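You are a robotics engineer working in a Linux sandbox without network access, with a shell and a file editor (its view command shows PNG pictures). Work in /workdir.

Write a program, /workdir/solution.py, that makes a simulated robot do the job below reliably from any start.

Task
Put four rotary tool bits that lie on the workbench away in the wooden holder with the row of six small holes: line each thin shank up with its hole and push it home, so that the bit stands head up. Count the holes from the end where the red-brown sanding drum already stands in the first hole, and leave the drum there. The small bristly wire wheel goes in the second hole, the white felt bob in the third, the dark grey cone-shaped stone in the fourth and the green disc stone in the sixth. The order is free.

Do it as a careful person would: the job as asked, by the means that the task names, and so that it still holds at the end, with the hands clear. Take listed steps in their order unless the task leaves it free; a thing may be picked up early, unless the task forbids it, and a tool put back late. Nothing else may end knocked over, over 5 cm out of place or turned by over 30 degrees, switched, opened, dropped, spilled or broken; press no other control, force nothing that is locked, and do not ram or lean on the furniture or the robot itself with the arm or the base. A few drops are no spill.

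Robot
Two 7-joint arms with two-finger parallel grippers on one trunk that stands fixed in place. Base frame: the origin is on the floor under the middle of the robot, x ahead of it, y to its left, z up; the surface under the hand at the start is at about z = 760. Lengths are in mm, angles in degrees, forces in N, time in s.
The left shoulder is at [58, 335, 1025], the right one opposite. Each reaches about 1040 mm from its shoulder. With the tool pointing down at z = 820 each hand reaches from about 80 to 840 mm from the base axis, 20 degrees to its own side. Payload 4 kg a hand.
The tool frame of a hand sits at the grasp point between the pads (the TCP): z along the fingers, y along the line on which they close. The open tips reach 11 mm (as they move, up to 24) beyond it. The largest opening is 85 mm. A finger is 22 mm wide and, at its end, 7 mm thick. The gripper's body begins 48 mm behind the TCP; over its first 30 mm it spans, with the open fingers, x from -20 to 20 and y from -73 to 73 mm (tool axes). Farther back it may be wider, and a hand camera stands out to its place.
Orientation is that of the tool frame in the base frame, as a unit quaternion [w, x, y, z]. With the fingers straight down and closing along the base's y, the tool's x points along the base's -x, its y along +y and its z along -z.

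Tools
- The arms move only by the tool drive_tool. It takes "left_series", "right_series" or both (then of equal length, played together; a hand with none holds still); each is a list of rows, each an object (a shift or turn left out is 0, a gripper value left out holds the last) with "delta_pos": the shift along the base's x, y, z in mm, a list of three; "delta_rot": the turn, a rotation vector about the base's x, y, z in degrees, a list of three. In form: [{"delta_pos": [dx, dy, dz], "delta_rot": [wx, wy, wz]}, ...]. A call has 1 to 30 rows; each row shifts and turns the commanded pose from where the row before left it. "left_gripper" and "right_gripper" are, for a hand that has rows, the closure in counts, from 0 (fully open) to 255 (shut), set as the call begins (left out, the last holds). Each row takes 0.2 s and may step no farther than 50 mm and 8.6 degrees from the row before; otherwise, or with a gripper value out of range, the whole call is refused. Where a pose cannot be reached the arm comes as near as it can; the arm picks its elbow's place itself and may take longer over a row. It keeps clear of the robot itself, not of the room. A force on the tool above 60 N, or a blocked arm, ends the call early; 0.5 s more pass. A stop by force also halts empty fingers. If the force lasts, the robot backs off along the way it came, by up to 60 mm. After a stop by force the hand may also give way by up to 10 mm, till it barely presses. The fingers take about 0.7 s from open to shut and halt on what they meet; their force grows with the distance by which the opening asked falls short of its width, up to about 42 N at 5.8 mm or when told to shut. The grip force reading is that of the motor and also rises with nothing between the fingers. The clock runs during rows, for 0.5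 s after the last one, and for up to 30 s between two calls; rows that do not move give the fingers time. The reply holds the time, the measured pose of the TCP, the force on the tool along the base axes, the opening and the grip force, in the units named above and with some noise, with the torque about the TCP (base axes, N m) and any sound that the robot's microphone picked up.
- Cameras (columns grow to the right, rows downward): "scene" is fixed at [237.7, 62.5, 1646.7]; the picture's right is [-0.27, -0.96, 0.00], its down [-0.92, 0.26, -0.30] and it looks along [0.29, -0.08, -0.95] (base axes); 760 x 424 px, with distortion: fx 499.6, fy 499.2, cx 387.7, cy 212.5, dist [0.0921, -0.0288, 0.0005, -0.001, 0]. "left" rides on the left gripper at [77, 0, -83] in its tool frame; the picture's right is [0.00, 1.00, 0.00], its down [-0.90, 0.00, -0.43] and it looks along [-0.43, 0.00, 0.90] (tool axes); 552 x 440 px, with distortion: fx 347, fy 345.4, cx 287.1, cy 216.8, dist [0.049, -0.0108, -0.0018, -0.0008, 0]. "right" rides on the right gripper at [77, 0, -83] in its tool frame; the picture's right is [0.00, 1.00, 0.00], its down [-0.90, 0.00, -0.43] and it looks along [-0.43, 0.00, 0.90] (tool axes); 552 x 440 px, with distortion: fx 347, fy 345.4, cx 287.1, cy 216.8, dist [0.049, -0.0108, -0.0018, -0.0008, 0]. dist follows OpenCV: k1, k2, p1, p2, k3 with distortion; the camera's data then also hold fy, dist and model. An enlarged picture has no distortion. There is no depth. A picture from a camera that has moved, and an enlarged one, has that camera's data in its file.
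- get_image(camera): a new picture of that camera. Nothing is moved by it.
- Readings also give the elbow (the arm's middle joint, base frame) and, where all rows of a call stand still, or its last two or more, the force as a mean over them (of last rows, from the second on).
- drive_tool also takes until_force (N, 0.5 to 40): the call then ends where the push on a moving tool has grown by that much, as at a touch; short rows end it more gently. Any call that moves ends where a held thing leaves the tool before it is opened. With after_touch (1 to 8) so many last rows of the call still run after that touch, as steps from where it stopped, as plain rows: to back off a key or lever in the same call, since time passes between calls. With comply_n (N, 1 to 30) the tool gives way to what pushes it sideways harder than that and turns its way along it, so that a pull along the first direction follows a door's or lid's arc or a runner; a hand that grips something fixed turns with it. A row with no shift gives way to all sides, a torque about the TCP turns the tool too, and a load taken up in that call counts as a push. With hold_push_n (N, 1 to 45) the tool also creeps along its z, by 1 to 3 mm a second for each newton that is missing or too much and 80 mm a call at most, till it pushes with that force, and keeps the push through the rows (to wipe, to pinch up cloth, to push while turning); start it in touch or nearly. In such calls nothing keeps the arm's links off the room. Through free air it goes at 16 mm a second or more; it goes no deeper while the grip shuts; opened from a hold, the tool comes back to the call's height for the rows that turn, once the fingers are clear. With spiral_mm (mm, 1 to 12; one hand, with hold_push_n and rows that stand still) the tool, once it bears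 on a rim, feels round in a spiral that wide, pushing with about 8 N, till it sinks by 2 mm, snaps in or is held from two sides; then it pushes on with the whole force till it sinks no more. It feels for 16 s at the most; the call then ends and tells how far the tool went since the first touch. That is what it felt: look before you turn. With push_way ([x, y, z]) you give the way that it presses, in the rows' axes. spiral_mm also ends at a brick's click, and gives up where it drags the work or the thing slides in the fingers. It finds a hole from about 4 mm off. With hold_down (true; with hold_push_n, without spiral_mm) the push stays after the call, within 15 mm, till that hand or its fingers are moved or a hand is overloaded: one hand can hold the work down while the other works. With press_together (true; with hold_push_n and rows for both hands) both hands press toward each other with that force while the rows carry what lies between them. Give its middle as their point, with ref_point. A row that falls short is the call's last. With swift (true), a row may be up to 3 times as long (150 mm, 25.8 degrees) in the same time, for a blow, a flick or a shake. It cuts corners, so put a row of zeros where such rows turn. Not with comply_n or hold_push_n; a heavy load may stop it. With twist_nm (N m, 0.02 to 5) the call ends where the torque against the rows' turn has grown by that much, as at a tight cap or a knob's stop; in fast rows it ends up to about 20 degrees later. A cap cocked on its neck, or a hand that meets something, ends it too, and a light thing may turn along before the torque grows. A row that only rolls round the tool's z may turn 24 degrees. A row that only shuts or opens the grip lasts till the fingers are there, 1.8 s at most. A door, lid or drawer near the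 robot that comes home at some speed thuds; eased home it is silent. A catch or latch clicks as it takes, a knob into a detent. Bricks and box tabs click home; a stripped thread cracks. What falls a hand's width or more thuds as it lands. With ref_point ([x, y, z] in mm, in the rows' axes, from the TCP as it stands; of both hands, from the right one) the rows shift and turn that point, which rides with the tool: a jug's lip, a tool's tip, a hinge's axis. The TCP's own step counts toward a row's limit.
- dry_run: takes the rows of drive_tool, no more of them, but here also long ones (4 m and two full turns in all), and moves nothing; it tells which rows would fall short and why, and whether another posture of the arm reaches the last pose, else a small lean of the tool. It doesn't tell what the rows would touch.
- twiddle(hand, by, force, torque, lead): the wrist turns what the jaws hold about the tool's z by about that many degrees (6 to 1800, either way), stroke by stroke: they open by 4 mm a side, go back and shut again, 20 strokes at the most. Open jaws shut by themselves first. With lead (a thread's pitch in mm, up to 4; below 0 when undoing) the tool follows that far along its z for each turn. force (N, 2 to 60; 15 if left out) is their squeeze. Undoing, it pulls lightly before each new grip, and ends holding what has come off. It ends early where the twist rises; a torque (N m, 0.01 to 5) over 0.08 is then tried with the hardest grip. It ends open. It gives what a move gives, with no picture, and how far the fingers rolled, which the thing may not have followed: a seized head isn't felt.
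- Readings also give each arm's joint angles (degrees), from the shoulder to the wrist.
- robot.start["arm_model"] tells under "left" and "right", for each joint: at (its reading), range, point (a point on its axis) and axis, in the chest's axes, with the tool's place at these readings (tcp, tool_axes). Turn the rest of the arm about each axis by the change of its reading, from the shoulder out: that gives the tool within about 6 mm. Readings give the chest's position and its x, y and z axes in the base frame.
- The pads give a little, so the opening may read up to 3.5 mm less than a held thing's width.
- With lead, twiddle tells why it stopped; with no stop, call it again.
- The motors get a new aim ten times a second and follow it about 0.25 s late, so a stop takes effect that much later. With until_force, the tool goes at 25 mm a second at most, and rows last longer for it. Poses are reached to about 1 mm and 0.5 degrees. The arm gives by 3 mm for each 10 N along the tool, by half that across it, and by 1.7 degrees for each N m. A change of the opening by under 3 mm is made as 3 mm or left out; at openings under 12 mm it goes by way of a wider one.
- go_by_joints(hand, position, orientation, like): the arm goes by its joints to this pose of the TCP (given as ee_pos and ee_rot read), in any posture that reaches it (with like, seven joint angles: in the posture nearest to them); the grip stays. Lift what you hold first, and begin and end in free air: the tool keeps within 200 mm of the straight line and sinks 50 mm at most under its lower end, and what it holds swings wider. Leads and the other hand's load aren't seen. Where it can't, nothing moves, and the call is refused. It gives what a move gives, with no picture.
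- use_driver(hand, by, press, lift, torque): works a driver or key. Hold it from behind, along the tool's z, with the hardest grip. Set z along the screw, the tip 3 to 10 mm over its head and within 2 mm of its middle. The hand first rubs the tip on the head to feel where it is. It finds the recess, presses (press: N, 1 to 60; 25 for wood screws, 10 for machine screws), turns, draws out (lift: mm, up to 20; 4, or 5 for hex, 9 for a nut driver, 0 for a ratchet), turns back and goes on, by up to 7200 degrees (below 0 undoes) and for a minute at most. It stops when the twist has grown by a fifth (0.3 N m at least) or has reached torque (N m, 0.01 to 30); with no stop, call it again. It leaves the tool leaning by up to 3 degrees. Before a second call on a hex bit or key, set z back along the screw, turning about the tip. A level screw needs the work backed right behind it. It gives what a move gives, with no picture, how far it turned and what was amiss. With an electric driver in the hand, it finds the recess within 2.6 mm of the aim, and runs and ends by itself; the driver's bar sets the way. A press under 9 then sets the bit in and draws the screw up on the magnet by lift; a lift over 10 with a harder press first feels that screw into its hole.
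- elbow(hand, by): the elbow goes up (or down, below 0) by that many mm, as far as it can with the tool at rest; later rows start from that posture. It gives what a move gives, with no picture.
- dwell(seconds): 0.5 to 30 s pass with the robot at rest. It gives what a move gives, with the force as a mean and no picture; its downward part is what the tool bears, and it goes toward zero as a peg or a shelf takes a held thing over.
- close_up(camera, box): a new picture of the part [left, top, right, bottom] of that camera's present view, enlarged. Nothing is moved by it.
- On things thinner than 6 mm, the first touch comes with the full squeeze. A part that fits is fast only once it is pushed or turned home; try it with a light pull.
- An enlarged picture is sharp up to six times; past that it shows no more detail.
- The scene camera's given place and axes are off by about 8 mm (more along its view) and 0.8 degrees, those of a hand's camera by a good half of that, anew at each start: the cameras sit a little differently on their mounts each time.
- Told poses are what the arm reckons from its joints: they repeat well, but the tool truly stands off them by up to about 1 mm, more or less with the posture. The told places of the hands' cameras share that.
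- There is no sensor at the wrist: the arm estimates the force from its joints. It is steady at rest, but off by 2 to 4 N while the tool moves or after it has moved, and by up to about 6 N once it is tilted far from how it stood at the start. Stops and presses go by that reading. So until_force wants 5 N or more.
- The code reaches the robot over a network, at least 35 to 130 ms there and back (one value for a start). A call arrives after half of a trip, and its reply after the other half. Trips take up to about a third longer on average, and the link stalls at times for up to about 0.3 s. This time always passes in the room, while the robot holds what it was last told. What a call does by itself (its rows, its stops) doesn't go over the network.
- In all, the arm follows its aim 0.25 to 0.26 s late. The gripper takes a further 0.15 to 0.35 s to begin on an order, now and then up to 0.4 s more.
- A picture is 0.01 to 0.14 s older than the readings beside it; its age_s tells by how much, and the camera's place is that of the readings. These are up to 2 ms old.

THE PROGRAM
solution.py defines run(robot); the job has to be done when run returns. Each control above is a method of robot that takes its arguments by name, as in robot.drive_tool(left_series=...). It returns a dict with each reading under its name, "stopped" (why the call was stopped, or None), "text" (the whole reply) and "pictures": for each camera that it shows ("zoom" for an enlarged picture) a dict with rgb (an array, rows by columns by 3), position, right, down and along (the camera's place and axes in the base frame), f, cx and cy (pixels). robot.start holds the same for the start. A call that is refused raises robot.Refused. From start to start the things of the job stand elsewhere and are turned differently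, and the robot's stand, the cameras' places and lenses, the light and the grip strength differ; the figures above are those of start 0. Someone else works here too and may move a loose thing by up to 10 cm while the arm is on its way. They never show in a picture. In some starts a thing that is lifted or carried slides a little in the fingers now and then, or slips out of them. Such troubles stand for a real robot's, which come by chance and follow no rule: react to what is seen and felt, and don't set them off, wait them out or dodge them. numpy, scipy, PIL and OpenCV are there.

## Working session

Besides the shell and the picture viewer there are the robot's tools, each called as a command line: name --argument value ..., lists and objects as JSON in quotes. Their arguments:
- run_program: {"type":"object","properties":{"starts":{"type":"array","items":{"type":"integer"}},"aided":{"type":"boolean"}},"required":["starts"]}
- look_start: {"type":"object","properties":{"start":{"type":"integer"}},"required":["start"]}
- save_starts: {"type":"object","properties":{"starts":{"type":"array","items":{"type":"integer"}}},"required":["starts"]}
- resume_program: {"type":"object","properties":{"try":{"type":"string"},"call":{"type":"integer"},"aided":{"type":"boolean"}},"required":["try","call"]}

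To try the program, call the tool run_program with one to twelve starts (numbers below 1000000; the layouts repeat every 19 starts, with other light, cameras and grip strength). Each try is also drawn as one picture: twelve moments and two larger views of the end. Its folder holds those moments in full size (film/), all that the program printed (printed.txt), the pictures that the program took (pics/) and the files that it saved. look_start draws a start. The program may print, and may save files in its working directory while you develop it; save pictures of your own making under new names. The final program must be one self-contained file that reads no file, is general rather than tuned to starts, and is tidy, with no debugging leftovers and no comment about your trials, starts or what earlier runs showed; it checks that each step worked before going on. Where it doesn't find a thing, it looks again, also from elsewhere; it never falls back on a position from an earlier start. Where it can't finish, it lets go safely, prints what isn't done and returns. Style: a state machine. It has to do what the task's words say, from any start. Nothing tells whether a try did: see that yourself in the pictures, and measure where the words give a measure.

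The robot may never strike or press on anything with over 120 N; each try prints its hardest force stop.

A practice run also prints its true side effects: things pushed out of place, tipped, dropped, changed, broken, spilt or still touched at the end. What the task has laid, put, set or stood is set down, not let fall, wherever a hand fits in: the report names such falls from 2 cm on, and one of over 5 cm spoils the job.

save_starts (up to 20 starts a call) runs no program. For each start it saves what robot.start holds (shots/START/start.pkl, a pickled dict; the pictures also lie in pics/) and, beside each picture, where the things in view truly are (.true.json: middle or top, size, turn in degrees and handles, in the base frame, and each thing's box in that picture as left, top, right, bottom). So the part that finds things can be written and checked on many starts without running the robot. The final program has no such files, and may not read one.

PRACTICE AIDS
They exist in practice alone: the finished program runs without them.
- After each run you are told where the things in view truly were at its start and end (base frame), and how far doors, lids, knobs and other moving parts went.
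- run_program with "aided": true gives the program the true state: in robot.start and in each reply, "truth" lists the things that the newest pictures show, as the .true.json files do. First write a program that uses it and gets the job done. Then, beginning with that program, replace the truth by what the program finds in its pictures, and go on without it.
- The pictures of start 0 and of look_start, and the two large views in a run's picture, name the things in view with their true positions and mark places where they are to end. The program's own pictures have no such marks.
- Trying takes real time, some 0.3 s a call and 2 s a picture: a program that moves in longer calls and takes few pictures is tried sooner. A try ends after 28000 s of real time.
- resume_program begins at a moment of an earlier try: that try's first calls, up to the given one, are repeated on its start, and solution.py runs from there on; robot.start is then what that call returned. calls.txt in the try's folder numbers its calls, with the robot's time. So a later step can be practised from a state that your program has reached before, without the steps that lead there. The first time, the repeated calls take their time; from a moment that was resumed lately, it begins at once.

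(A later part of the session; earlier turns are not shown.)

run_program --starts '[5010,5011,5012,5013,5014,5015,5016,5017,5018,5019]' --aided false

```text
start 5010: the program ran to its end; ended at 460 s after 308 calls; force stops 0; side effects: none; picture: runs/038_start5010/film.png
truly, at the start (base frame, mm): wire brush wheel middle [436.0, 123.0, 779.0], turned -33.0 degrees; bit holder second hole top [590.0, 98.0, 765.0], turned -90.0 degrees; felt polishing bob middle [470.0, 70.0, 766.0], turned 0.0 degrees; bit holder third hole top [590.0, 66.0, 765.0], turned -90.0 degrees; cone grinding stone middle [505.0, -50.0, 765.0], turned -90.0 degrees; bit holder fourth hole top [590.0, 34.0, 765.0], turned -90.0 degrees; disc grinding stone middle [548.0, -170.0, 766.0], turned -90.0 degrees; bit holder sixth hole top [590.0, -30.0, 765.0], turned -90.0 degrees; sanding drum middle [590.0, 130.0, 786.0], turned -90.0 degrees; bit holder middle [590.0, 50.0, 771.0], turned -90.0 degrees; rotary tool cord middle [726.0, 397.0, 767.0]; rotary tool speed dial middle [754.0, -11.0, 816.0], turned to 120.0 degrees (shut 0.0, open 180.0); wood scrap middle [655.0, -270.0, 769.0], turned -70.0 degrees; rotary tool power switch middle [762.0, -44.0, 815.0], slid to 0.0 (shut 0.0, open 13.0); depth guide thumb screw middle [789.0, -152.0, 819.0], turned to 0.0 degrees (shut 0.0, open 180.0); shaft lock button middle [782.0, -124.0, 806.0], slid to -0.0 (shut 0.0, open 3.0)
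truly, at the end (base frame, mm): wire brush wheel middle [590.0, 98.0, 784.0], turned -113.0 degrees; bit holder second hole top [590.0, 98.0, 765.0], turned -90.0 degrees; felt polishing bob middle [590.0, 66.0, 785.0], turned -176.0 degrees; bit holder third hole top [590.0, 66.0, 765.0], turned -90.0 degrees; cone grinding stone middle [589.0, 34.0, 790.0], turned 21.0 degrees; bit holder fourth hole top [590.0, 34.0, 765.0], turned -90.0 degrees; disc grinding stone middle [590.0, -31.0, 784.0], turned 3.0 degrees; bit holder sixth hole top [590.0, -30.0, 765.0], turned -90.0 degrees; drill bit middle [521.0, -460.0, 761.0], turned -90.0 degrees; engraving burr middle [479.0, -450.0, 762.0], turned -90.0 degrees; pencil middle [430.0, -550.0, 764.0], turned -90.0 degrees; pine offcut middle [660.0, -410.0, 769.0], turned -87.0 degrees; g clamp screw bar middle [643.0, -584.0, 771.0], turned to 0.0 degrees (shut 0.0, open -200.0); g clamp pad middle [643.0, -659.0, 771.0], slid to 0.0 (shut -39.0, open 39.0); rotary tool cord middle [726.0, 397.0, 767.0]; g clamp middle [672.0, -658.0, 771.0], turned -90.0 degrees
truly, parts that move: rotary tool speed dial turns from 0 (shut) to 180 (open) degrees: 120 at the start, 120 to 120 on the way, 120 at the end; rotary tool power switch slides from 0 (shut) to 13 (open) mm: 0 at the start, 0 to 0 on the way, 0 at the end; depth guide thumb screw turns from 0 (shut) to 180 (open) degrees: 0 at the start, 0 to 0 on the way, 0 at the end; shaft lock button slides from 0 (shut) to 3 (open) mm: -0 at the start, -0 to -0 on the way, -0 at the end; depth guide bell slides from 0 (shut) to 12 (open) mm: -0 at the start, -0 to -0 on the way, -0 at the end; g clamp screw bar turns from 0 (shut) to -200 (open) degrees: 0 at the start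, 0 to 0 on the way, 0 at the end; g clamp pad slides from -39 (shut) to 39 (open) mm: 0 at the start, 0 to 0 on the way, 0 at the end
the wire wheel stands in hole 2
the felt bob stands in hole 3
the cone stone stands in hole 4
the disc stone stands in hole 6

start 5011: the program ran to its end; ended at 488 s after 324 calls; force stops 0; side effects: none; picture: runs/038_start5011/film.png
truly, at the start (base frame, mm): wire brush wheel middle [411.0, 267.0, 779.0], turned 85.0 degrees; bit holder second hole top [640.0, 98.0, 765.0], turned -90.0 degrees; felt polishing bob middle [520.0, 70.0, 766.0], turned 0.0 degrees; bit holder third hole top [640.0, 66.0, 765.0], turned -90.0 degrees; cone grinding stone middle [555.0, -50.0, 765.0], turned -90.0 degrees; bit holder fourth hole top [640.0, 34.0, 765.0], turned -90.0 degrees; disc grinding stone middle [598.0, -170.0, 766.0], turned -90.0 degrees; bit holder sixth hole top [640.0, -30.0, 765.0], turned -90.0 degrees; sanding drum middle [640.0, 130.0, 786.0], turned -90.0 degrees; wood scrap middle [705.0, -270.0, 769.0], turned -70.0 degrees; rotary tool cord middle [776.0, 398.0, 767.0]; engraving burr middle [529.0, -450.0, 762.0], turned -90.0 degrees; bit holder middle [640.0, 50.0, 771.0], turned -90.0 degrees; drill bit middle [571.0, -460.0, 761.0], turned -90.0 degrees; pine offcut middle [710.0, -410.0, 769.0], turned -87.0 degrees; depth guide thumb screw middle [839.0, -152.0, 819.0], turned to 0.0 degrees (shut 0.0, open 180.0)
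truly, at the end (base frame, mm): wire brush wheel middle [640.0, 98.0, 784.0], turned -36.0 degrees; bit holder second hole top [640.0, 98.0, 765.0], turned -90.0 degrees; felt polishing bob middle [640.0, 67.0, 785.0], turned -167.0 degrees; bit holder third hole top [640.0, 66.0, 765.0], turned -90.0 degrees; cone grinding stone middle [641.0, 36.0, 790.0], turned -4.0 degrees; bit holder fourth hole top [640.0, 34.0, 765.0], turned -90.0 degrees; disc grinding stone middle [640.0, -30.0, 784.0], turned 3.0 degrees; bit holder sixth hole top [640.0, -30.0, 765.0], turned -90.0 degrees; engraving burr middle [529.0, -450.0, 762.0], turned -90.0 degrees; pencil middle [480.0, -550.0, 764.0], turned -90.0 degrees; drill bit middle [571.0, -460.0, 761.0], turned -90.0 degrees; rotary tool cord middle [776.0, 398.0, 767.0]; sanding drum middle [640.0, 130.0, 786.0], turned -90.0 degrees
truly, parts that move: depth guide thumb screw turns from 0 (shut) to 180 (open) degrees: 0 at the start, 0 to 0 on the way, 0 at the end; shaft lock button slides from 0 (shut) to 3 (open) mm: -0 at the start, -0 to -0 on the way, -0 at the end; rotary tool speed dial turns from 0 (shut) to 180 (open) degrees: 120 at the start, 120 to 120 on the way, 120 at the end; rotary tool power switch slides from 0 (shut) to 13 (open) mm: 0 at the start, 0 to 0 on the way, 0 at the end; depth guide bell slides from 0 (shut) to 12 (open) mm: -0 at the start, -0 to -0 on the way, -0 at the end
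the wire wheel stands in hole 2
the felt bob stands in hole 3
the cone stone stands in hole 4
the disc stone stands in hole 6

start 5012: the program ran to its end; ended at 490 s after 315 calls; force stops 0; side effects: none; picture: runs/038_start5012/film.png
truly, at the start (base frame, mm): wire brush wheel middle [615.0, 184.0, 779.0], turned -125.0 degrees; bit holder second hole top [640.0, 48.0, 765.0], turned -90.0 degrees; felt polishing bob middle [520.0, 20.0, 766.0], turned 0.0 degrees; bit holder third hole top [640.0, 16.0, 765.0], turned -90.0 degrees; cone grinding stone middle [555.0, -100.0, 765.0], turned -90.0 degrees; bit holder fourth hole top [640.0, -16.0, 765.0], turned -90.0 degrees; disc grinding stone middle [598.0, -220.0, 766.0], turned -90.0 degrees; bit holder sixth hole top [640.0, -80.0, 765.0], turned -90.0 degrees; sanding drum middle [640.0, 80.0, 786.0], turned -90.0 degrees; bit holder middle [640.0, 0.0, 771.0], turned -90.0 degrees; rotary tool cord middle [776.0, 347.0, 767.0]; rotary tool speed dial middle [804.0, -61.0, 816.0], turned to 120.0 degrees (shut 0.0, open 180.0); wood scrap middle [705.0, -320.0, 769.0], turned -70.0 degrees; rotary tool power switch middle [812.0, -94.0, 815.0], slid to 0.0 (shut 0.0, open 13.0); rotary tool middle [813.0, -97.0, 786.0], turned -166.0 degrees
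truly, at the end (base frame, mm): wire brush wheel middle [640.0, 47.0, 784.0], turned 115.0 degrees; bit holder second hole top [640.0, 48.0, 765.0], turned -90.0 degrees; felt polishing bob middle [640.0, 16.0, 785.0], turned 173.0 degrees; bit holder third hole top [640.0, 16.0, 765.0], turned -90.0 degrees; cone grinding stone middle [642.0, -15.0, 790.0], turned -9.0 degrees; bit holder fourth hole top [640.0, -16.0, 765.0], turned -90.0 degrees; disc grinding stone middle [641.0, -80.0, 784.0], turned -5.0 degrees; bit holder sixth hole top [640.0, -80.0, 765.0], turned -90.0 degrees; engraving burr middle [529.0, -500.0, 762.0], turned -90.0 degrees; drill bit middle [571.0, -510.0, 761.0], turned -90.0 degrees; pencil middle [480.0, -600.0, 764.0], turned -90.0 degrees; rotary tool cord middle [776.0, 347.0, 767.0]
truly, parts that move: rotary tool speed dial turns from 0 (shut) to 180 (open) degrees: 120 at the start, 120 to 120 on the way, 120 at the end; rotary tool power switch slides from 0 (shut) to 13 (open) mm: 0 at the start, 0 to 0 on the way, 0 at the end; shaft lock button slides from 0 (shut) to 3 (open) mm: -0 at the start, -0 to -0 on the way, -0 at the end; depth guide thumb screw turns from 0 (shut) to 180 (open) degrees: 0 at the start, 0 to 0 on the way, 0 at the end; depth guide bell slides from 0 (shut) to 12 (open) mm: -0 at the start, -0 to -0 on the way, -0 at the end
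the wire wheel stands in hole 2
the felt bob stands in hole 3
the cone stone stands in hole 4
the disc stone stands in hole 6

start 5013: the program ran to its end; ended at 418 s after 295 calls; force stops 0; side effects: none; picture: runs/038_start5013/film.png
truly, at the start (base frame, mm): wire brush wheel middle [526.0, 188.0, 779.0], turned -65.0 degrees; bit holder second hole top [540.0, 98.0, 765.0], turned -90.0 degrees; felt polishing bob middle [420.0, 70.0, 766.0], turned 0.0 degrees; bit holder third hole top [540.0, 66.0, 765.0], turned -90.0 degrees; cone grinding stone middle [455.0, -50.0, 765.0], turned -90.0 degrees; bit holder fourth hole top [540.0, 34.0, 765.0], turned -90.0 degrees; disc grinding stone middle [498.0, -170.0, 766.0], turned -90.0 degrees; bit holder sixth hole top [540.0, -30.0, 765.0], turned -90.0 degrees; wood scrap middle [605.0, -270.0, 769.0], turned -70.0 degrees; depth guide thumb screw middle [739.0, -152.0, 819.0], turned to 0.0 degrees (shut 0.0, open 180.0); shaft lock button middle [732.0, -124.0, 806.0], slid to -0.0 (shut 0.0, open 3.0); rotary tool power switch middle [712.0, -44.0, 815.0], slid to 0.0 (shut 0.0, open 13.0); sanding drum middle [540.0, 130.0, 786.0], turned -90.0 degrees; rotary tool speed dial middle [704.0, -11.0, 816.0], turned to 120.0 degrees (shut 0.0, open 180.0); depth guide middle [739.0, -150.0, 789.0], turned -166.0 degrees; depth guide bell middle [743.0, -169.0, 793.0], slid to -0.0 (shut 0.0, open 12.0)
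truly, at the end (base frame, mm): wire brush wheel middle [539.0, 97.0, 784.0], turned 174.0 degrees; bit holder second hole top [538.0, 98.0, 765.0], turned -90.0 degrees; felt polishing bob middle [539.0, 65.0, 785.0], turned 167.0 degrees; bit holder third hole top [538.0, 66.0, 765.0], turned -90.0 degrees; cone grinding stone middle [537.0, 34.0, 790.0], turned 22.0 degrees; bit holder fourth hole top [539.0, 34.0, 765.0], turned -90.0 degrees; disc grinding stone middle [540.0, -31.0, 784.0], turned 9.0 degrees; bit holder sixth hole top [539.0, -30.0, 765.0], turned -90.0 degrees; drill bit middle [471.0, -460.0, 761.0], turned -90.0 degrees; engraving burr middle [429.0, -450.0, 762.0], turned -90.0 degrees; pine offcut middle [610.0, -410.0, 769.0], turned -87.0 degrees; g clamp screw bar middle [593.0, -584.0, 771.0], turned to 0.0 degrees (shut 0.0, open -200.0); pencil middle [380.0, -550.0, 764.0], turned -90.0 degrees; rotary tool cord middle [676.0, 397.0, 767.0]; g clamp pad middle [593.0, -659.0, 771.0], slid to 0.0 (shut -39.0, open 39.0); g clamp middle [622.0, -658.0, 771.0], turned -90.0 degrees
truly, parts that move: depth guide thumb screw turns from 0 (shut) to 180 (open) degrees: 0 at the start, 0 to 0 on the way, 0 at the end; shaft lock button slides from 0 (shut) to 3 (open) mm: -0 at the start, -0 to -0 on the way, -0 at the end; rotary tool power switch slides from 0 (shut) to 13 (open) mm: 0 at the start, 0 to 0 on the way, 0 at the end; rotary tool speed dial turns from 0 (shut) to 180 (open) degrees: 120 at the start, 120 to 120 on the way, 120 at the end; depth guide bell slides from 0 (shut) to 12 (open) mm: -0 at the start, -0 to -0 on the way, -0 at the end; g clamp screw bar turns from 0 (shut) to -200 (open) degrees: 0 at the start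, 0 to 0 on the way, 0 at the end; g clamp pad slides from -39 (shut) to 39 (open) mm: 0 at the start, 0 to 0 on the way, 0 at the end
the wire wheel stands in hole 2
the felt bob stands in hole 3
the cone stone stands in hole 4
the disc stone stands in hole 6

start 5014: the program ran to its end; ended at 451 s after 302 calls; force stops 0; side effects: none; picture: runs/038_start5014/film.png
truly, at the start (base frame, mm): wire brush wheel middle [423.0, 196.0, 779.0], turned 158.0 degrees; bit holder second hole top [540.0, 148.0, 765.0], turned -90.0 degrees; felt polishing bob middle [420.0, 120.0, 766.0], turned 0.0 degrees; bit holder third hole top [540.0, 116.0, 765.0], turned -90.0 degrees; cone grinding stone middle [455.0, 0.0, 765.0], turned -90.0 degrees; bit holder fourth hole top [540.0, 84.0, 765.0], turned -90.0 degrees; disc grinding stone middle [498.0, -120.0, 766.0], turned -90.0 degrees; bit holder sixth hole top [540.0, 20.0, 765.0], turned -90.0 degrees; sanding drum middle [540.0, 180.0, 786.0], turned -90.0 degrees; wood scrap middle [605.0, -220.0, 769.0], turned -70.0 degrees; bit holder middle [540.0, 100.0, 771.0], turned -90.0 degrees; depth guide thumb screw middle [739.0, -102.0, 819.0], turned to 0.0 degrees (shut 0.0, open 180.0); shaft lock button middle [732.0, -74.0, 806.0], slid to -0.0 (shut 0.0, open 3.0); rotary tool power switch middle [712.0, 6.0, 815.0], slid to 0.0 (shut 0.0, open 13.0); depth guide bell middle [743.0, -119.0, 793.0], slid to -0.0 (shut 0.0, open 12.0); depth guide middle [739.0, -100.0, 789.0], turned -166.0 degrees
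truly, at the end (base frame, mm): wire brush wheel middle [540.0, 147.0, 784.0], turned 38.0 degrees; bit holder second hole top [540.0, 148.0, 765.0], turned -90.0 degrees; felt polishing bob middle [539.0, 115.0, 785.0], turned -174.0 degrees; bit holder third hole top [540.0, 116.0, 765.0], turned -90.0 degrees; cone grinding stone middle [539.0, 84.0, 790.0], turned 10.0 degrees; bit holder fourth hole top [540.0, 84.0, 765.0], turned -90.0 degrees; disc grinding stone middle [540.0, 20.0, 784.0], turned 17.0 degrees; bit holder sixth hole top [540.0, 20.0, 765.0], turned -90.0 degrees; g clamp screw bar middle [593.0, -534.0, 771.0], turned to 0.0 degrees (shut 0.0, open -200.0); drill bit middle [471.0, -410.0, 761.0], turned -90.0 degrees; engraving burr middle [429.0, -400.0, 762.0], turned -90.0 degrees; pencil middle [380.0, -500.0, 764.0], turned -90.0 degrees; g clamp pad middle [593.0, -609.0, 771.0], slid to 0.0 (shut -39.0, open 39.0); pine offcut middle [610.0, -360.0, 769.0], turned -87.0 degrees; rotary tool cord middle [676.0, 447.0, 767.0]; g clamp middle [622.0, -608.0, 771.0], turned -90.0 degrees
truly, parts that move: depth guide thumb screw turns from 0 (shut) to 180 (open) degrees: 0 at the start, 0 to 0 on the way, 0 at the end; shaft lock button slides from 0 (shut) to 3 (open) mm: -0 at the start, -0 to -0 on the way, -0 at the end; rotary tool power switch slides from 0 (shut) to 13 (open) mm: 0 at the start, 0 to 0 on the way, 0 at the end; depth guide bell slides from 0 (shut) to 12 (open) mm: -0 at the start, -0 to -0 on the way, -0 at the end; rotary tool speed dial turns from 0 (shut) to 180 (open) degrees: 120 at the start, 120 to 120 on the way, 120 at the end; g clamp screw bar turns from 0 (shut) to -200 (open) degrees: 0 at the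 start, 0 to 0 on the way, 0 at the end; g clamp pad slides from -39 (shut) to 39 (open) mm: 0 at the start, 0 to 0 on the way, 0 at the end
the wire wheel stands in hole 2
the felt bob stands in hole 3
the cone stone stands in hole 4
the disc stone stands in hole 6

start 5015: the program ran to its end; ended at 444 s after 313 calls; force stops 0; side effects: none; picture: runs/038_start5015/film.png
truly, at the start (base frame, mm): wire brush wheel middle [452.0, 423.0, 779.0], turned -52.0 degrees; bit holder second hole top [540.0, 148.0, 765.0], turned -90.0 degrees; felt polishing bob middle [420.0, 120.0, 766.0], turned 0.0 degrees; bit holder third hole top [540.0, 116.0, 765.0], turned -90.0 degrees; cone grinding stone middle [455.0, 0.0, 765.0], turned -90.0 degrees; bit holder fourth hole top [540.0, 84.0, 765.0], turned -90.0 degrees; disc grinding stone middle [498.0, -120.0, 766.0], turned -90.0 degrees; bit holder sixth hole top [540.0, 20.0, 765.0], turned -90.0 degrees; sanding drum middle [540.0, 180.0, 786.0], turned -90.0 degrees; rotary tool cord middle [676.0, 447.0, 767.0]; bit holder middle [540.0, 100.0, 771.0], turned -90.0 degrees; rotary tool speed dial middle [704.0, 39.0, 816.0], turned to 120.0 degrees (shut 0.0, open 180.0); rotary tool power switch middle [712.0, 6.0, 815.0], slid to 0.0 (shut 0.0, open 13.0); rotary tool middle [713.0, 3.0, 786.0], turned -166.0 degrees; shaft lock button middle [732.0, -74.0, 806.0], slid to -0.0 (shut 0.0, open 3.0); depth guide thumb screw middle [739.0, -102.0, 819.0], turned to 0.0 degrees (shut 0.0, open 180.0)
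truly, at the end (base frame, mm): wire brush wheel middle [541.0, 146.0, 785.0], turned -115.0 degrees; bit holder second hole top [540.0, 147.0, 765.0], turned -90.0 degrees; felt polishing bob middle [540.0, 116.0, 785.0], turned 171.0 degrees; bit holder third hole top [540.0, 115.0, 765.0], turned -90.0 degrees; cone grinding stone middle [540.0, 83.0, 790.0], turned 18.0 degrees; bit holder fourth hole top [540.0, 83.0, 765.0], turned -90.0 degrees; disc grinding stone middle [540.0, 19.0, 784.0], turned 19.0 degrees; bit holder sixth hole top [540.0, 19.0, 765.0], turned -90.0 degrees; g clamp screw bar middle [593.0, -534.0, 771.0], turned to 0.0 degrees (shut 0.0, open -200.0); drill bit middle [471.0, -410.0, 761.0], turned -90.0 degrees; engraving burr middle [429.0, -400.0, 762.0], turned -90.0 degrees; pencil middle [380.0, -500.0, 764.0], turned -90.0 degrees; g clamp pad middle [593.0, -609.0, 771.0], slid to 0.0 (shut -39.0, open 39.0); pine offcut middle [610.0, -360.0, 769.0], turned -87.0 degrees; rotary tool cord middle [676.0, 447.0, 767.0]; g clamp middle [622.0, -608.0, 771.0], turned -90.0 degrees
truly, parts that move: rotary tool speed dial turns from 0 (shut) to 180 (open) degrees: 120 at the start, 120 to 120 on the way, 120 at the end; rotary tool power switch slides from 0 (shut) to 13 (open) mm: 0 at the start, 0 to 0 on the way, 0 at the end; shaft lock button slides from 0 (shut) to 3 (open) mm: -0 at the start, -0 to -0 on the way, -0 at the end; depth guide thumb screw turns from 0 (shut) to 180 (open) degrees: 0 at the start, 0 to 0 on the way, 0 at the end; g clamp screw bar turns from 0 (shut) to -200 (open) degrees: 0 at the start, 0 to 0 on the way, 0 at the end; g clamp pad slides from -39 (shut) to 39 (open) mm: 0 at the start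, 0 to 0 on the way, 0 at the end; depth guide bell slides from 0 (shut) to 12 (open) mm: -0 at the start, -0 to -0 on the way, -0 at the end
the wire wheel stands in hole 2
the felt bob stands in hole 3
the cone stone stands in hole 4
the disc stone stands in hole 6

start 5016: the program ran to its end; ended at 486 s after 317 calls; force stops 0; side effects: none; picture: runs/038_start5016/film.png
truly, at the start (base frame, mm): wire brush wheel middle [463.0, 25.0, 779.0], turned -126.0 degrees; bit holder second hole top [640.0, 148.0, 765.0], turned -90.0 degrees; felt polishing bob middle [520.0, 120.0, 766.0], turned 0.0 degrees; bit holder third hole top [640.0, 116.0, 765.0], turned -90.0 degrees; cone grinding stone middle [555.0, 0.0, 765.0], turned -90.0 degrees; bit holder fourth hole top [640.0, 84.0, 765.0], turned -90.0 degrees; disc grinding stone middle [598.0, -120.0, 766.0], turned -90.0 degrees; bit holder sixth hole top [640.0, 20.0, 765.0], turned -90.0 degrees; wood scrap middle [705.0, -220.0, 769.0], turned -70.0 degrees; engraving burr middle [529.0, -400.0, 762.0], turned -90.0 degrees; sanding drum middle [640.0, 180.0, 786.0], turned -90.0 degrees; drill bit middle [571.0, -410.0, 761.0], turned -90.0 degrees; pine offcut middle [710.0, -360.0, 769.0], turned -87.0 degrees; bit holder middle [640.0, 100.0, 771.0], turned -90.0 degrees; pencil middle [480.0, -500.0, 764.0], turned -90.0 degrees; depth guide thumb screw middle [839.0, -102.0, 819.0], turned to 0.0 degrees (shut 0.0, open 180.0)
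truly, at the end (base frame, mm): wire brush wheel middle [640.0, 148.0, 784.0], turned 141.0 degrees; bit holder second hole top [640.0, 148.0, 765.0], turned -90.0 degrees; felt polishing bob middle [640.0, 116.0, 785.0], turned -167.0 degrees; bit holder third hole top [640.0, 116.0, 765.0], turned -90.0 degrees; cone grinding stone middle [640.0, 84.0, 790.0], turned 11.0 degrees; bit holder fourth hole top [640.0, 84.0, 765.0], turned -90.0 degrees; disc grinding stone middle [640.0, 20.0, 784.0], turned 8.0 degrees; bit holder sixth hole top [640.0, 20.0, 765.0], turned -90.0 degrees; pencil middle [480.0, -500.0, 764.0], turned -90.0 degrees; engraving burr middle [529.0, -400.0, 762.0], turned -90.0 degrees; drill bit middle [571.0, -410.0, 761.0], turned -90.0 degrees; g clamp screw bar middle [693.0, -534.0, 771.0], turned to 0.0 degrees (shut 0.0, open -200.0); g clamp pad middle [693.0, -609.0, 771.0], slid to 0.0 (shut -39.0, open 39.0); pine offcut middle [710.0, -360.0, 769.0], turned -87.0 degrees; g clamp middle [722.0, -608.0, 771.0], turned -90.0 degrees; rotary tool cord middle [776.0, 448.0, 767.0]
truly, parts that move: depth guide thumb screw turns from 0 (shut) to 180 (open) degrees: 0 at the start, 0 to 0 on the way, 0 at the end; depth guide bell slides from 0 (shut) to 12 (open) mm: -0 at the start, -0 to -0 on the way, -0 at the end; rotary tool speed dial turns from 0 (shut) to 180 (open) degrees: 120 at the start, 120 to 120 on the way, 120 at the end; rotary tool power switch slides from 0 (shut) to 13 (open) mm: 0 at the start, 0 to 0 on the way, 0 at the end; shaft lock button slides from 0 (shut) to 3 (open) mm: -0 at the start, -0 to -0 on the way, -0 at the end; g clamp screw bar turns from 0 (shut) to -200 (open) degrees: 0 at the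 start, 0 to 0 on the way, 0 at the end; g clamp pad slides from -39 (shut) to 39 (open) mm: 0 at the start, 0 to 0 on the way, 0 at the end
the wire wheel stands in hole 2
the felt bob stands in hole 3
the cone stone stands in hole 4
the disc stone stands in hole 6

start 5017: the program ran to its end; ended at 454 s after 331 calls; force stops 0; side effects: none; picture: runs/038_start5017/film.png
truly, at the start (base frame, mm): wire brush wheel middle [513.0, 194.0, 779.0], turned -141.0 degrees; bit holder second hole top [590.0, 48.0, 765.0], turned -90.0 degrees; felt polishing bob middle [470.0, 20.0, 766.0], turned 0.0 degrees; bit holder third hole top [590.0, 16.0, 765.0], turned -90.0 degrees; cone grinding stone middle [505.0, -100.0, 765.0], turned -90.0 degrees; bit holder fourth hole top [590.0, -16.0, 765.0], turned -90.0 degrees; disc grinding stone middle [548.0, -220.0, 766.0], turned -90.0 degrees; bit holder sixth hole top [590.0, -80.0, 765.0], turned -90.0 degrees; sanding drum middle [590.0, 80.0, 786.0], turned -90.0 degrees; bit holder middle [590.0, 0.0, 771.0], turned -90.0 degrees; wood scrap middle [655.0, -320.0, 769.0], turned -70.0 degrees; rotary tool cord middle [726.0, 347.0, 767.0]; depth guide thumb screw middle [789.0, -202.0, 819.0], turned to 0.0 degrees (shut 0.0, open 180.0); rotary tool speed dial middle [754.0, -61.0, 816.0], turned to 120.0 degrees (shut 0.0, open 180.0); shaft lock button middle [782.0, -174.0, 806.0], slid to -0.0 (shut 0.0, open 3.0); rotary tool power switch middle [762.0, -94.0, 815.0], slid to 0.0 (shut 0.0, open 13.0)
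truly, at the end (base frame, mm): wire brush wheel middle [591.0, 47.0, 785.0], turned 98.0 degrees; bit holder second hole top [590.0, 48.0, 765.0], turned -90.0 degrees; felt polishing bob middle [590.0, 15.0, 785.0], turned -177.0 degrees; bit holder third hole top [590.0, 16.0, 765.0], turned -90.0 degrees; cone grinding stone middle [589.0, -17.0, 790.0], turned 9.0 degrees; bit holder fourth hole top [590.0, -16.0, 765.0], turned -90.0 degrees; disc grinding stone middle [590.0, -80.0, 784.0], turned 7.0 degrees; bit holder sixth hole top [590.0, -80.0, 765.0], turned -90.0 degrees; drill bit middle [521.0, -510.0, 761.0], turned -90.0 degrees; engraving burr middle [479.0, -500.0, 762.0], turned -90.0 degrees; pencil middle [430.0, -600.0, 764.0], turned -90.0 degrees; pine offcut middle [660.0, -460.0, 769.0], turned -87.0 degrees; g clamp screw bar middle [643.0, -634.0, 771.0], turned to 0.0 degrees (shut 0.0, open -200.0); wood scrap middle [655.0, -320.0, 769.0], turned -70.0 degrees; rotary tool cord middle [726.0, 347.0, 767.0]; g clamp pad middle [643.0, -709.0, 771.0], slid to 0.0 (shut -39.0, open 39.0)
truly, parts that move: depth guide thumb screw turns from 0 (shut) to 180 (open) degrees: 0 at the start, 0 to 0 on the way, 0 at the end; rotary tool speed dial turns from 0 (shut) to 180 (open) degrees: 120 at the start, 120 to 120 on the way, 120 at the end; shaft lock button slides from 0 (shut) to 3 (open) mm: -0 at the start, -0 to -0 on the way, -0 at the end; rotary tool power switch slides from 0 (shut) to 13 (open) mm: 0 at the start, 0 to 0 on the way, 0 at the end; g clamp screw bar turns from 0 (shut) to -200 (open) degrees: 0 at the start, 0 to 0 on the way, 0 at the end; depth guide bell slides from 0 (shut) to 12 (open) mm: -0 at the start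, -0 to -0 on the way, -0 at the end; g clamp pad slides from -39 (shut) to 39 (open) mm: 0 at the start, 0 to 0 on the way, 0 at the end
the wire wheel stands in hole 2
the felt bob stands in hole 3
the cone stone stands in hole 4
the disc stone stands in hole 6

start 5018: the program ran to its end; ended at 466 s after 311 calls; force stops 0; side effects: none; picture: runs/038_start5018/film.png
truly, at the start (base frame, mm): wire brush wheel middle [586.0, 14.0, 779.0], turned -109.0 degrees; bit holder second hole top [640.0, 98.0, 765.0], turned -90.0 degrees; felt polishing bob middle [520.0, 70.0, 766.0], turned 0.0 degrees; bit holder third hole top [640.0, 66.0, 765.0], turned -90.0 degrees; cone grinding stone middle [555.0, -50.0, 765.0], turned -90.0 degrees; bit holder fourth hole top [640.0, 34.0, 765.0], turned -90.0 degrees; disc grinding stone middle [598.0, -170.0, 766.0], turned -90.0 degrees; bit holder sixth hole top [640.0, -30.0, 765.0], turned -90.0 degrees; sanding drum middle [640.0, 130.0, 786.0], turned -90.0 degrees; bit holder middle [640.0, 50.0, 771.0], turned -90.0 degrees; engraving burr middle [529.0, -450.0, 762.0], turned -90.0 degrees; wood scrap middle [705.0, -270.0, 769.0], turned -70.0 degrees; drill bit middle [571.0, -460.0, 761.0], turned -90.0 degrees
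truly, at the end (base frame, mm): wire brush wheel middle [639.0, 98.0, 785.0], turned 163.0 degrees; bit holder second hole top [638.0, 99.0, 765.0], turned -89.0 degrees; felt polishing bob middle [639.0, 66.0, 785.0], turned -167.0 degrees; bit holder third hole top [638.0, 67.0, 765.0], turned -89.0 degrees; cone grinding stone middle [638.0, 34.0, 790.0], turned -12.0 degrees; bit holder fourth hole top [639.0, 35.0, 765.0], turned -89.0 degrees; disc grinding stone middle [640.0, -30.0, 784.0], turned -9.0 degrees; bit holder sixth hole top [639.0, -29.0, 765.0], turned -89.0 degrees; engraving burr middle [529.0, -450.0, 762.0], turned -90.0 degrees; drill bit middle [571.0, -460.0, 761.0], turned -90.0 degrees; pencil middle [480.0, -550.0, 764.0], turned -90.0 degrees; pine offcut middle [710.0, -410.0, 769.0], turned -87.0 degrees; rotary tool cord middle [776.0, 397.0, 767.0]; wood scrap middle [705.0, -270.0, 769.0], turned -70.0 degrees; sanding drum middle [637.0, 131.0, 787.0], turned -89.0 degrees
truly, parts that move: g clamp screw bar turns from 0 (shut) to -200 (open) degrees: 0 at the start, 0 to 0 on the way, 0 at the end; rotary tool speed dial turns from 0 (shut) to 180 (open) degrees: 120 at the start, 120 to 120 on the way, 120 at the end; rotary tool power switch slides from 0 (shut) to 13 (open) mm: 0 at the start, 0 to 0 on the way, 0 at the end; shaft lock button slides from 0 (shut) to 3 (open) mm: -0 at the start, -0 to -0 on the way, -0 at the end; depth guide thumb screw turns from 0 (shut) to 180 (open) degrees: 0 at the start, 0 to 0 on the way, 0 at the end; depth guide bell slides from 0 (shut) to 12 (open) mm: -0 at the start, -0 to -0 on the way, -0 at the end
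the wire wheel stands in hole 2
the felt bob stands in hole 3
the cone stone stands in hole 4
the disc stone stands in hole 6

start 5019: the program ran to its end; ended at 458 s after 319 calls; force stops 0; side effects: none; picture: runs/038_start5019/film.png
truly, at the start (base frame, mm): wire brush wheel middle [353.0, 324.0, 779.0], turned -56.0 degrees; bit holder second hole top [590.0, 148.0, 765.0], turned -90.0 degrees; felt polishing bob middle [470.0, 120.0, 766.0], turned 0.0 degrees; bit holder third hole top [590.0, 116.0, 765.0], turned -90.0 degrees; cone grinding stone middle [505.0, 0.0, 765.0], turned -90.0 degrees; bit holder fourth hole top [590.0, 84.0, 765.0], turned -90.0 degrees; disc grinding stone middle [548.0, -120.0, 766.0], turned -90.0 degrees; bit holder sixth hole top [590.0, 20.0, 765.0], turned -90.0 degrees; sanding drum middle [590.0, 180.0, 786.0], turned -90.0 degrees; bit holder middle [590.0, 100.0, 771.0], turned -90.0 degrees; wood scrap middle [655.0, -220.0, 769.0], turned -70.0 degrees; engraving burr middle [479.0, -400.0, 762.0], turned -90.0 degrees; drill bit middle [521.0, -410.0, 761.0], turned -90.0 degrees; rotary tool cord middle [726.0, 447.0, 767.0]; pine offcut middle [660.0, -360.0, 769.0], turned -87.0 degrees; depth guide thumb screw middle [789.0, -102.0, 819.0], turned to 0.0 degrees (shut 0.0, open 180.0)
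truly, at the end (base frame, mm): wire brush wheel middle [588.0, 149.0, 784.0], turned -175.0 degrees; bit holder second hole top [589.0, 148.0, 765.0], turned -90.0 degrees; felt polishing bob middle [590.0, 115.0, 785.0], turned -166.0 degrees; bit holder third hole top [589.0, 116.0, 765.0], turned -90.0 degrees; cone grinding stone middle [589.0, 84.0, 790.0], turned -2.0 degrees; bit holder fourth hole top [589.0, 84.0, 765.0], turned -90.0 degrees; disc grinding stone middle [590.0, 20.0, 784.0], turned -7.0 degrees; bit holder sixth hole top [590.0, 20.0, 765.0], turned -90.0 degrees; drill bit middle [521.0, -410.0, 761.0], turned -90.0 degrees; pencil middle [430.0, -500.0, 764.0], turned -90.0 degrees; engraving burr middle [479.0, -400.0, 762.0], turned -90.0 degrees; g clamp screw bar middle [643.0, -534.0, 771.0], turned to 0.0 degrees (shut 0.0, open -200.0); g clamp pad middle [643.0, -609.0, 771.0], slid to 0.0 (shut -39.0, open 39.0); pine offcut middle [660.0, -360.0, 769.0], turned -87.0 degrees; g clamp middle [672.0, -608.0, 771.0], turned -90.0 degrees; rotary tool cord middle [726.0, 447.0, 767.0]
truly, parts that move: depth guide thumb screw turns from 0 (shut) to 180 (open) degrees: 0 at the start, 0 to 0 on the way, 0 at the end; rotary tool speed dial turns from 0 (shut) to 180 (open) degrees: 120 at the start, 120 to 120 on the way, 120 at the end; rotary tool power switch slides from 0 (shut) to 13 (open) mm: 0 at the start, 0 to 0 on the way, 0 at the end; shaft lock button slides from 0 (shut) to 3 (open) mm: -0 at the start, -0 to -0 on the way, -0 at the end; g clamp screw bar turns from 0 (shut) to -200 (open) degrees: 0 at the start, 0 to 0 on the way, 0 at the end; depth guide bell slides from 0 (shut) to 12 (open) mm: -0 at the start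, -0 to -0 on the way, -0 at the end; g clamp pad slides from -39 (shut) to 39 (open) mm: 0 at the start, 0 to 0 on the way, 0 at the end
the wire wheel stands in hole 2
the felt bob stands in hole 3
the cone stone stands in hole 4
the disc stone stands in hole 6
```

```bash
cd /workdir && md5sum solution.py my/final_037.py && python3 -m py_compile solution.py && echo compiles && grep -n "open(\|truth\|pickle\|imwrite\|\.save(" solution.py; ls runs | tail -3; ls runs/037 runs/038
```

```text
87f149fcb120340fc40adbae45098452  solution.py
87f149fcb120340fc40adbae45098452  my/final_037.py
compiles
038_start5017
038_start5018
038_start5019ls: cannot access 'runs/037': No such file or directory
ls: cannot access 'runs/038': No such file or directory
```

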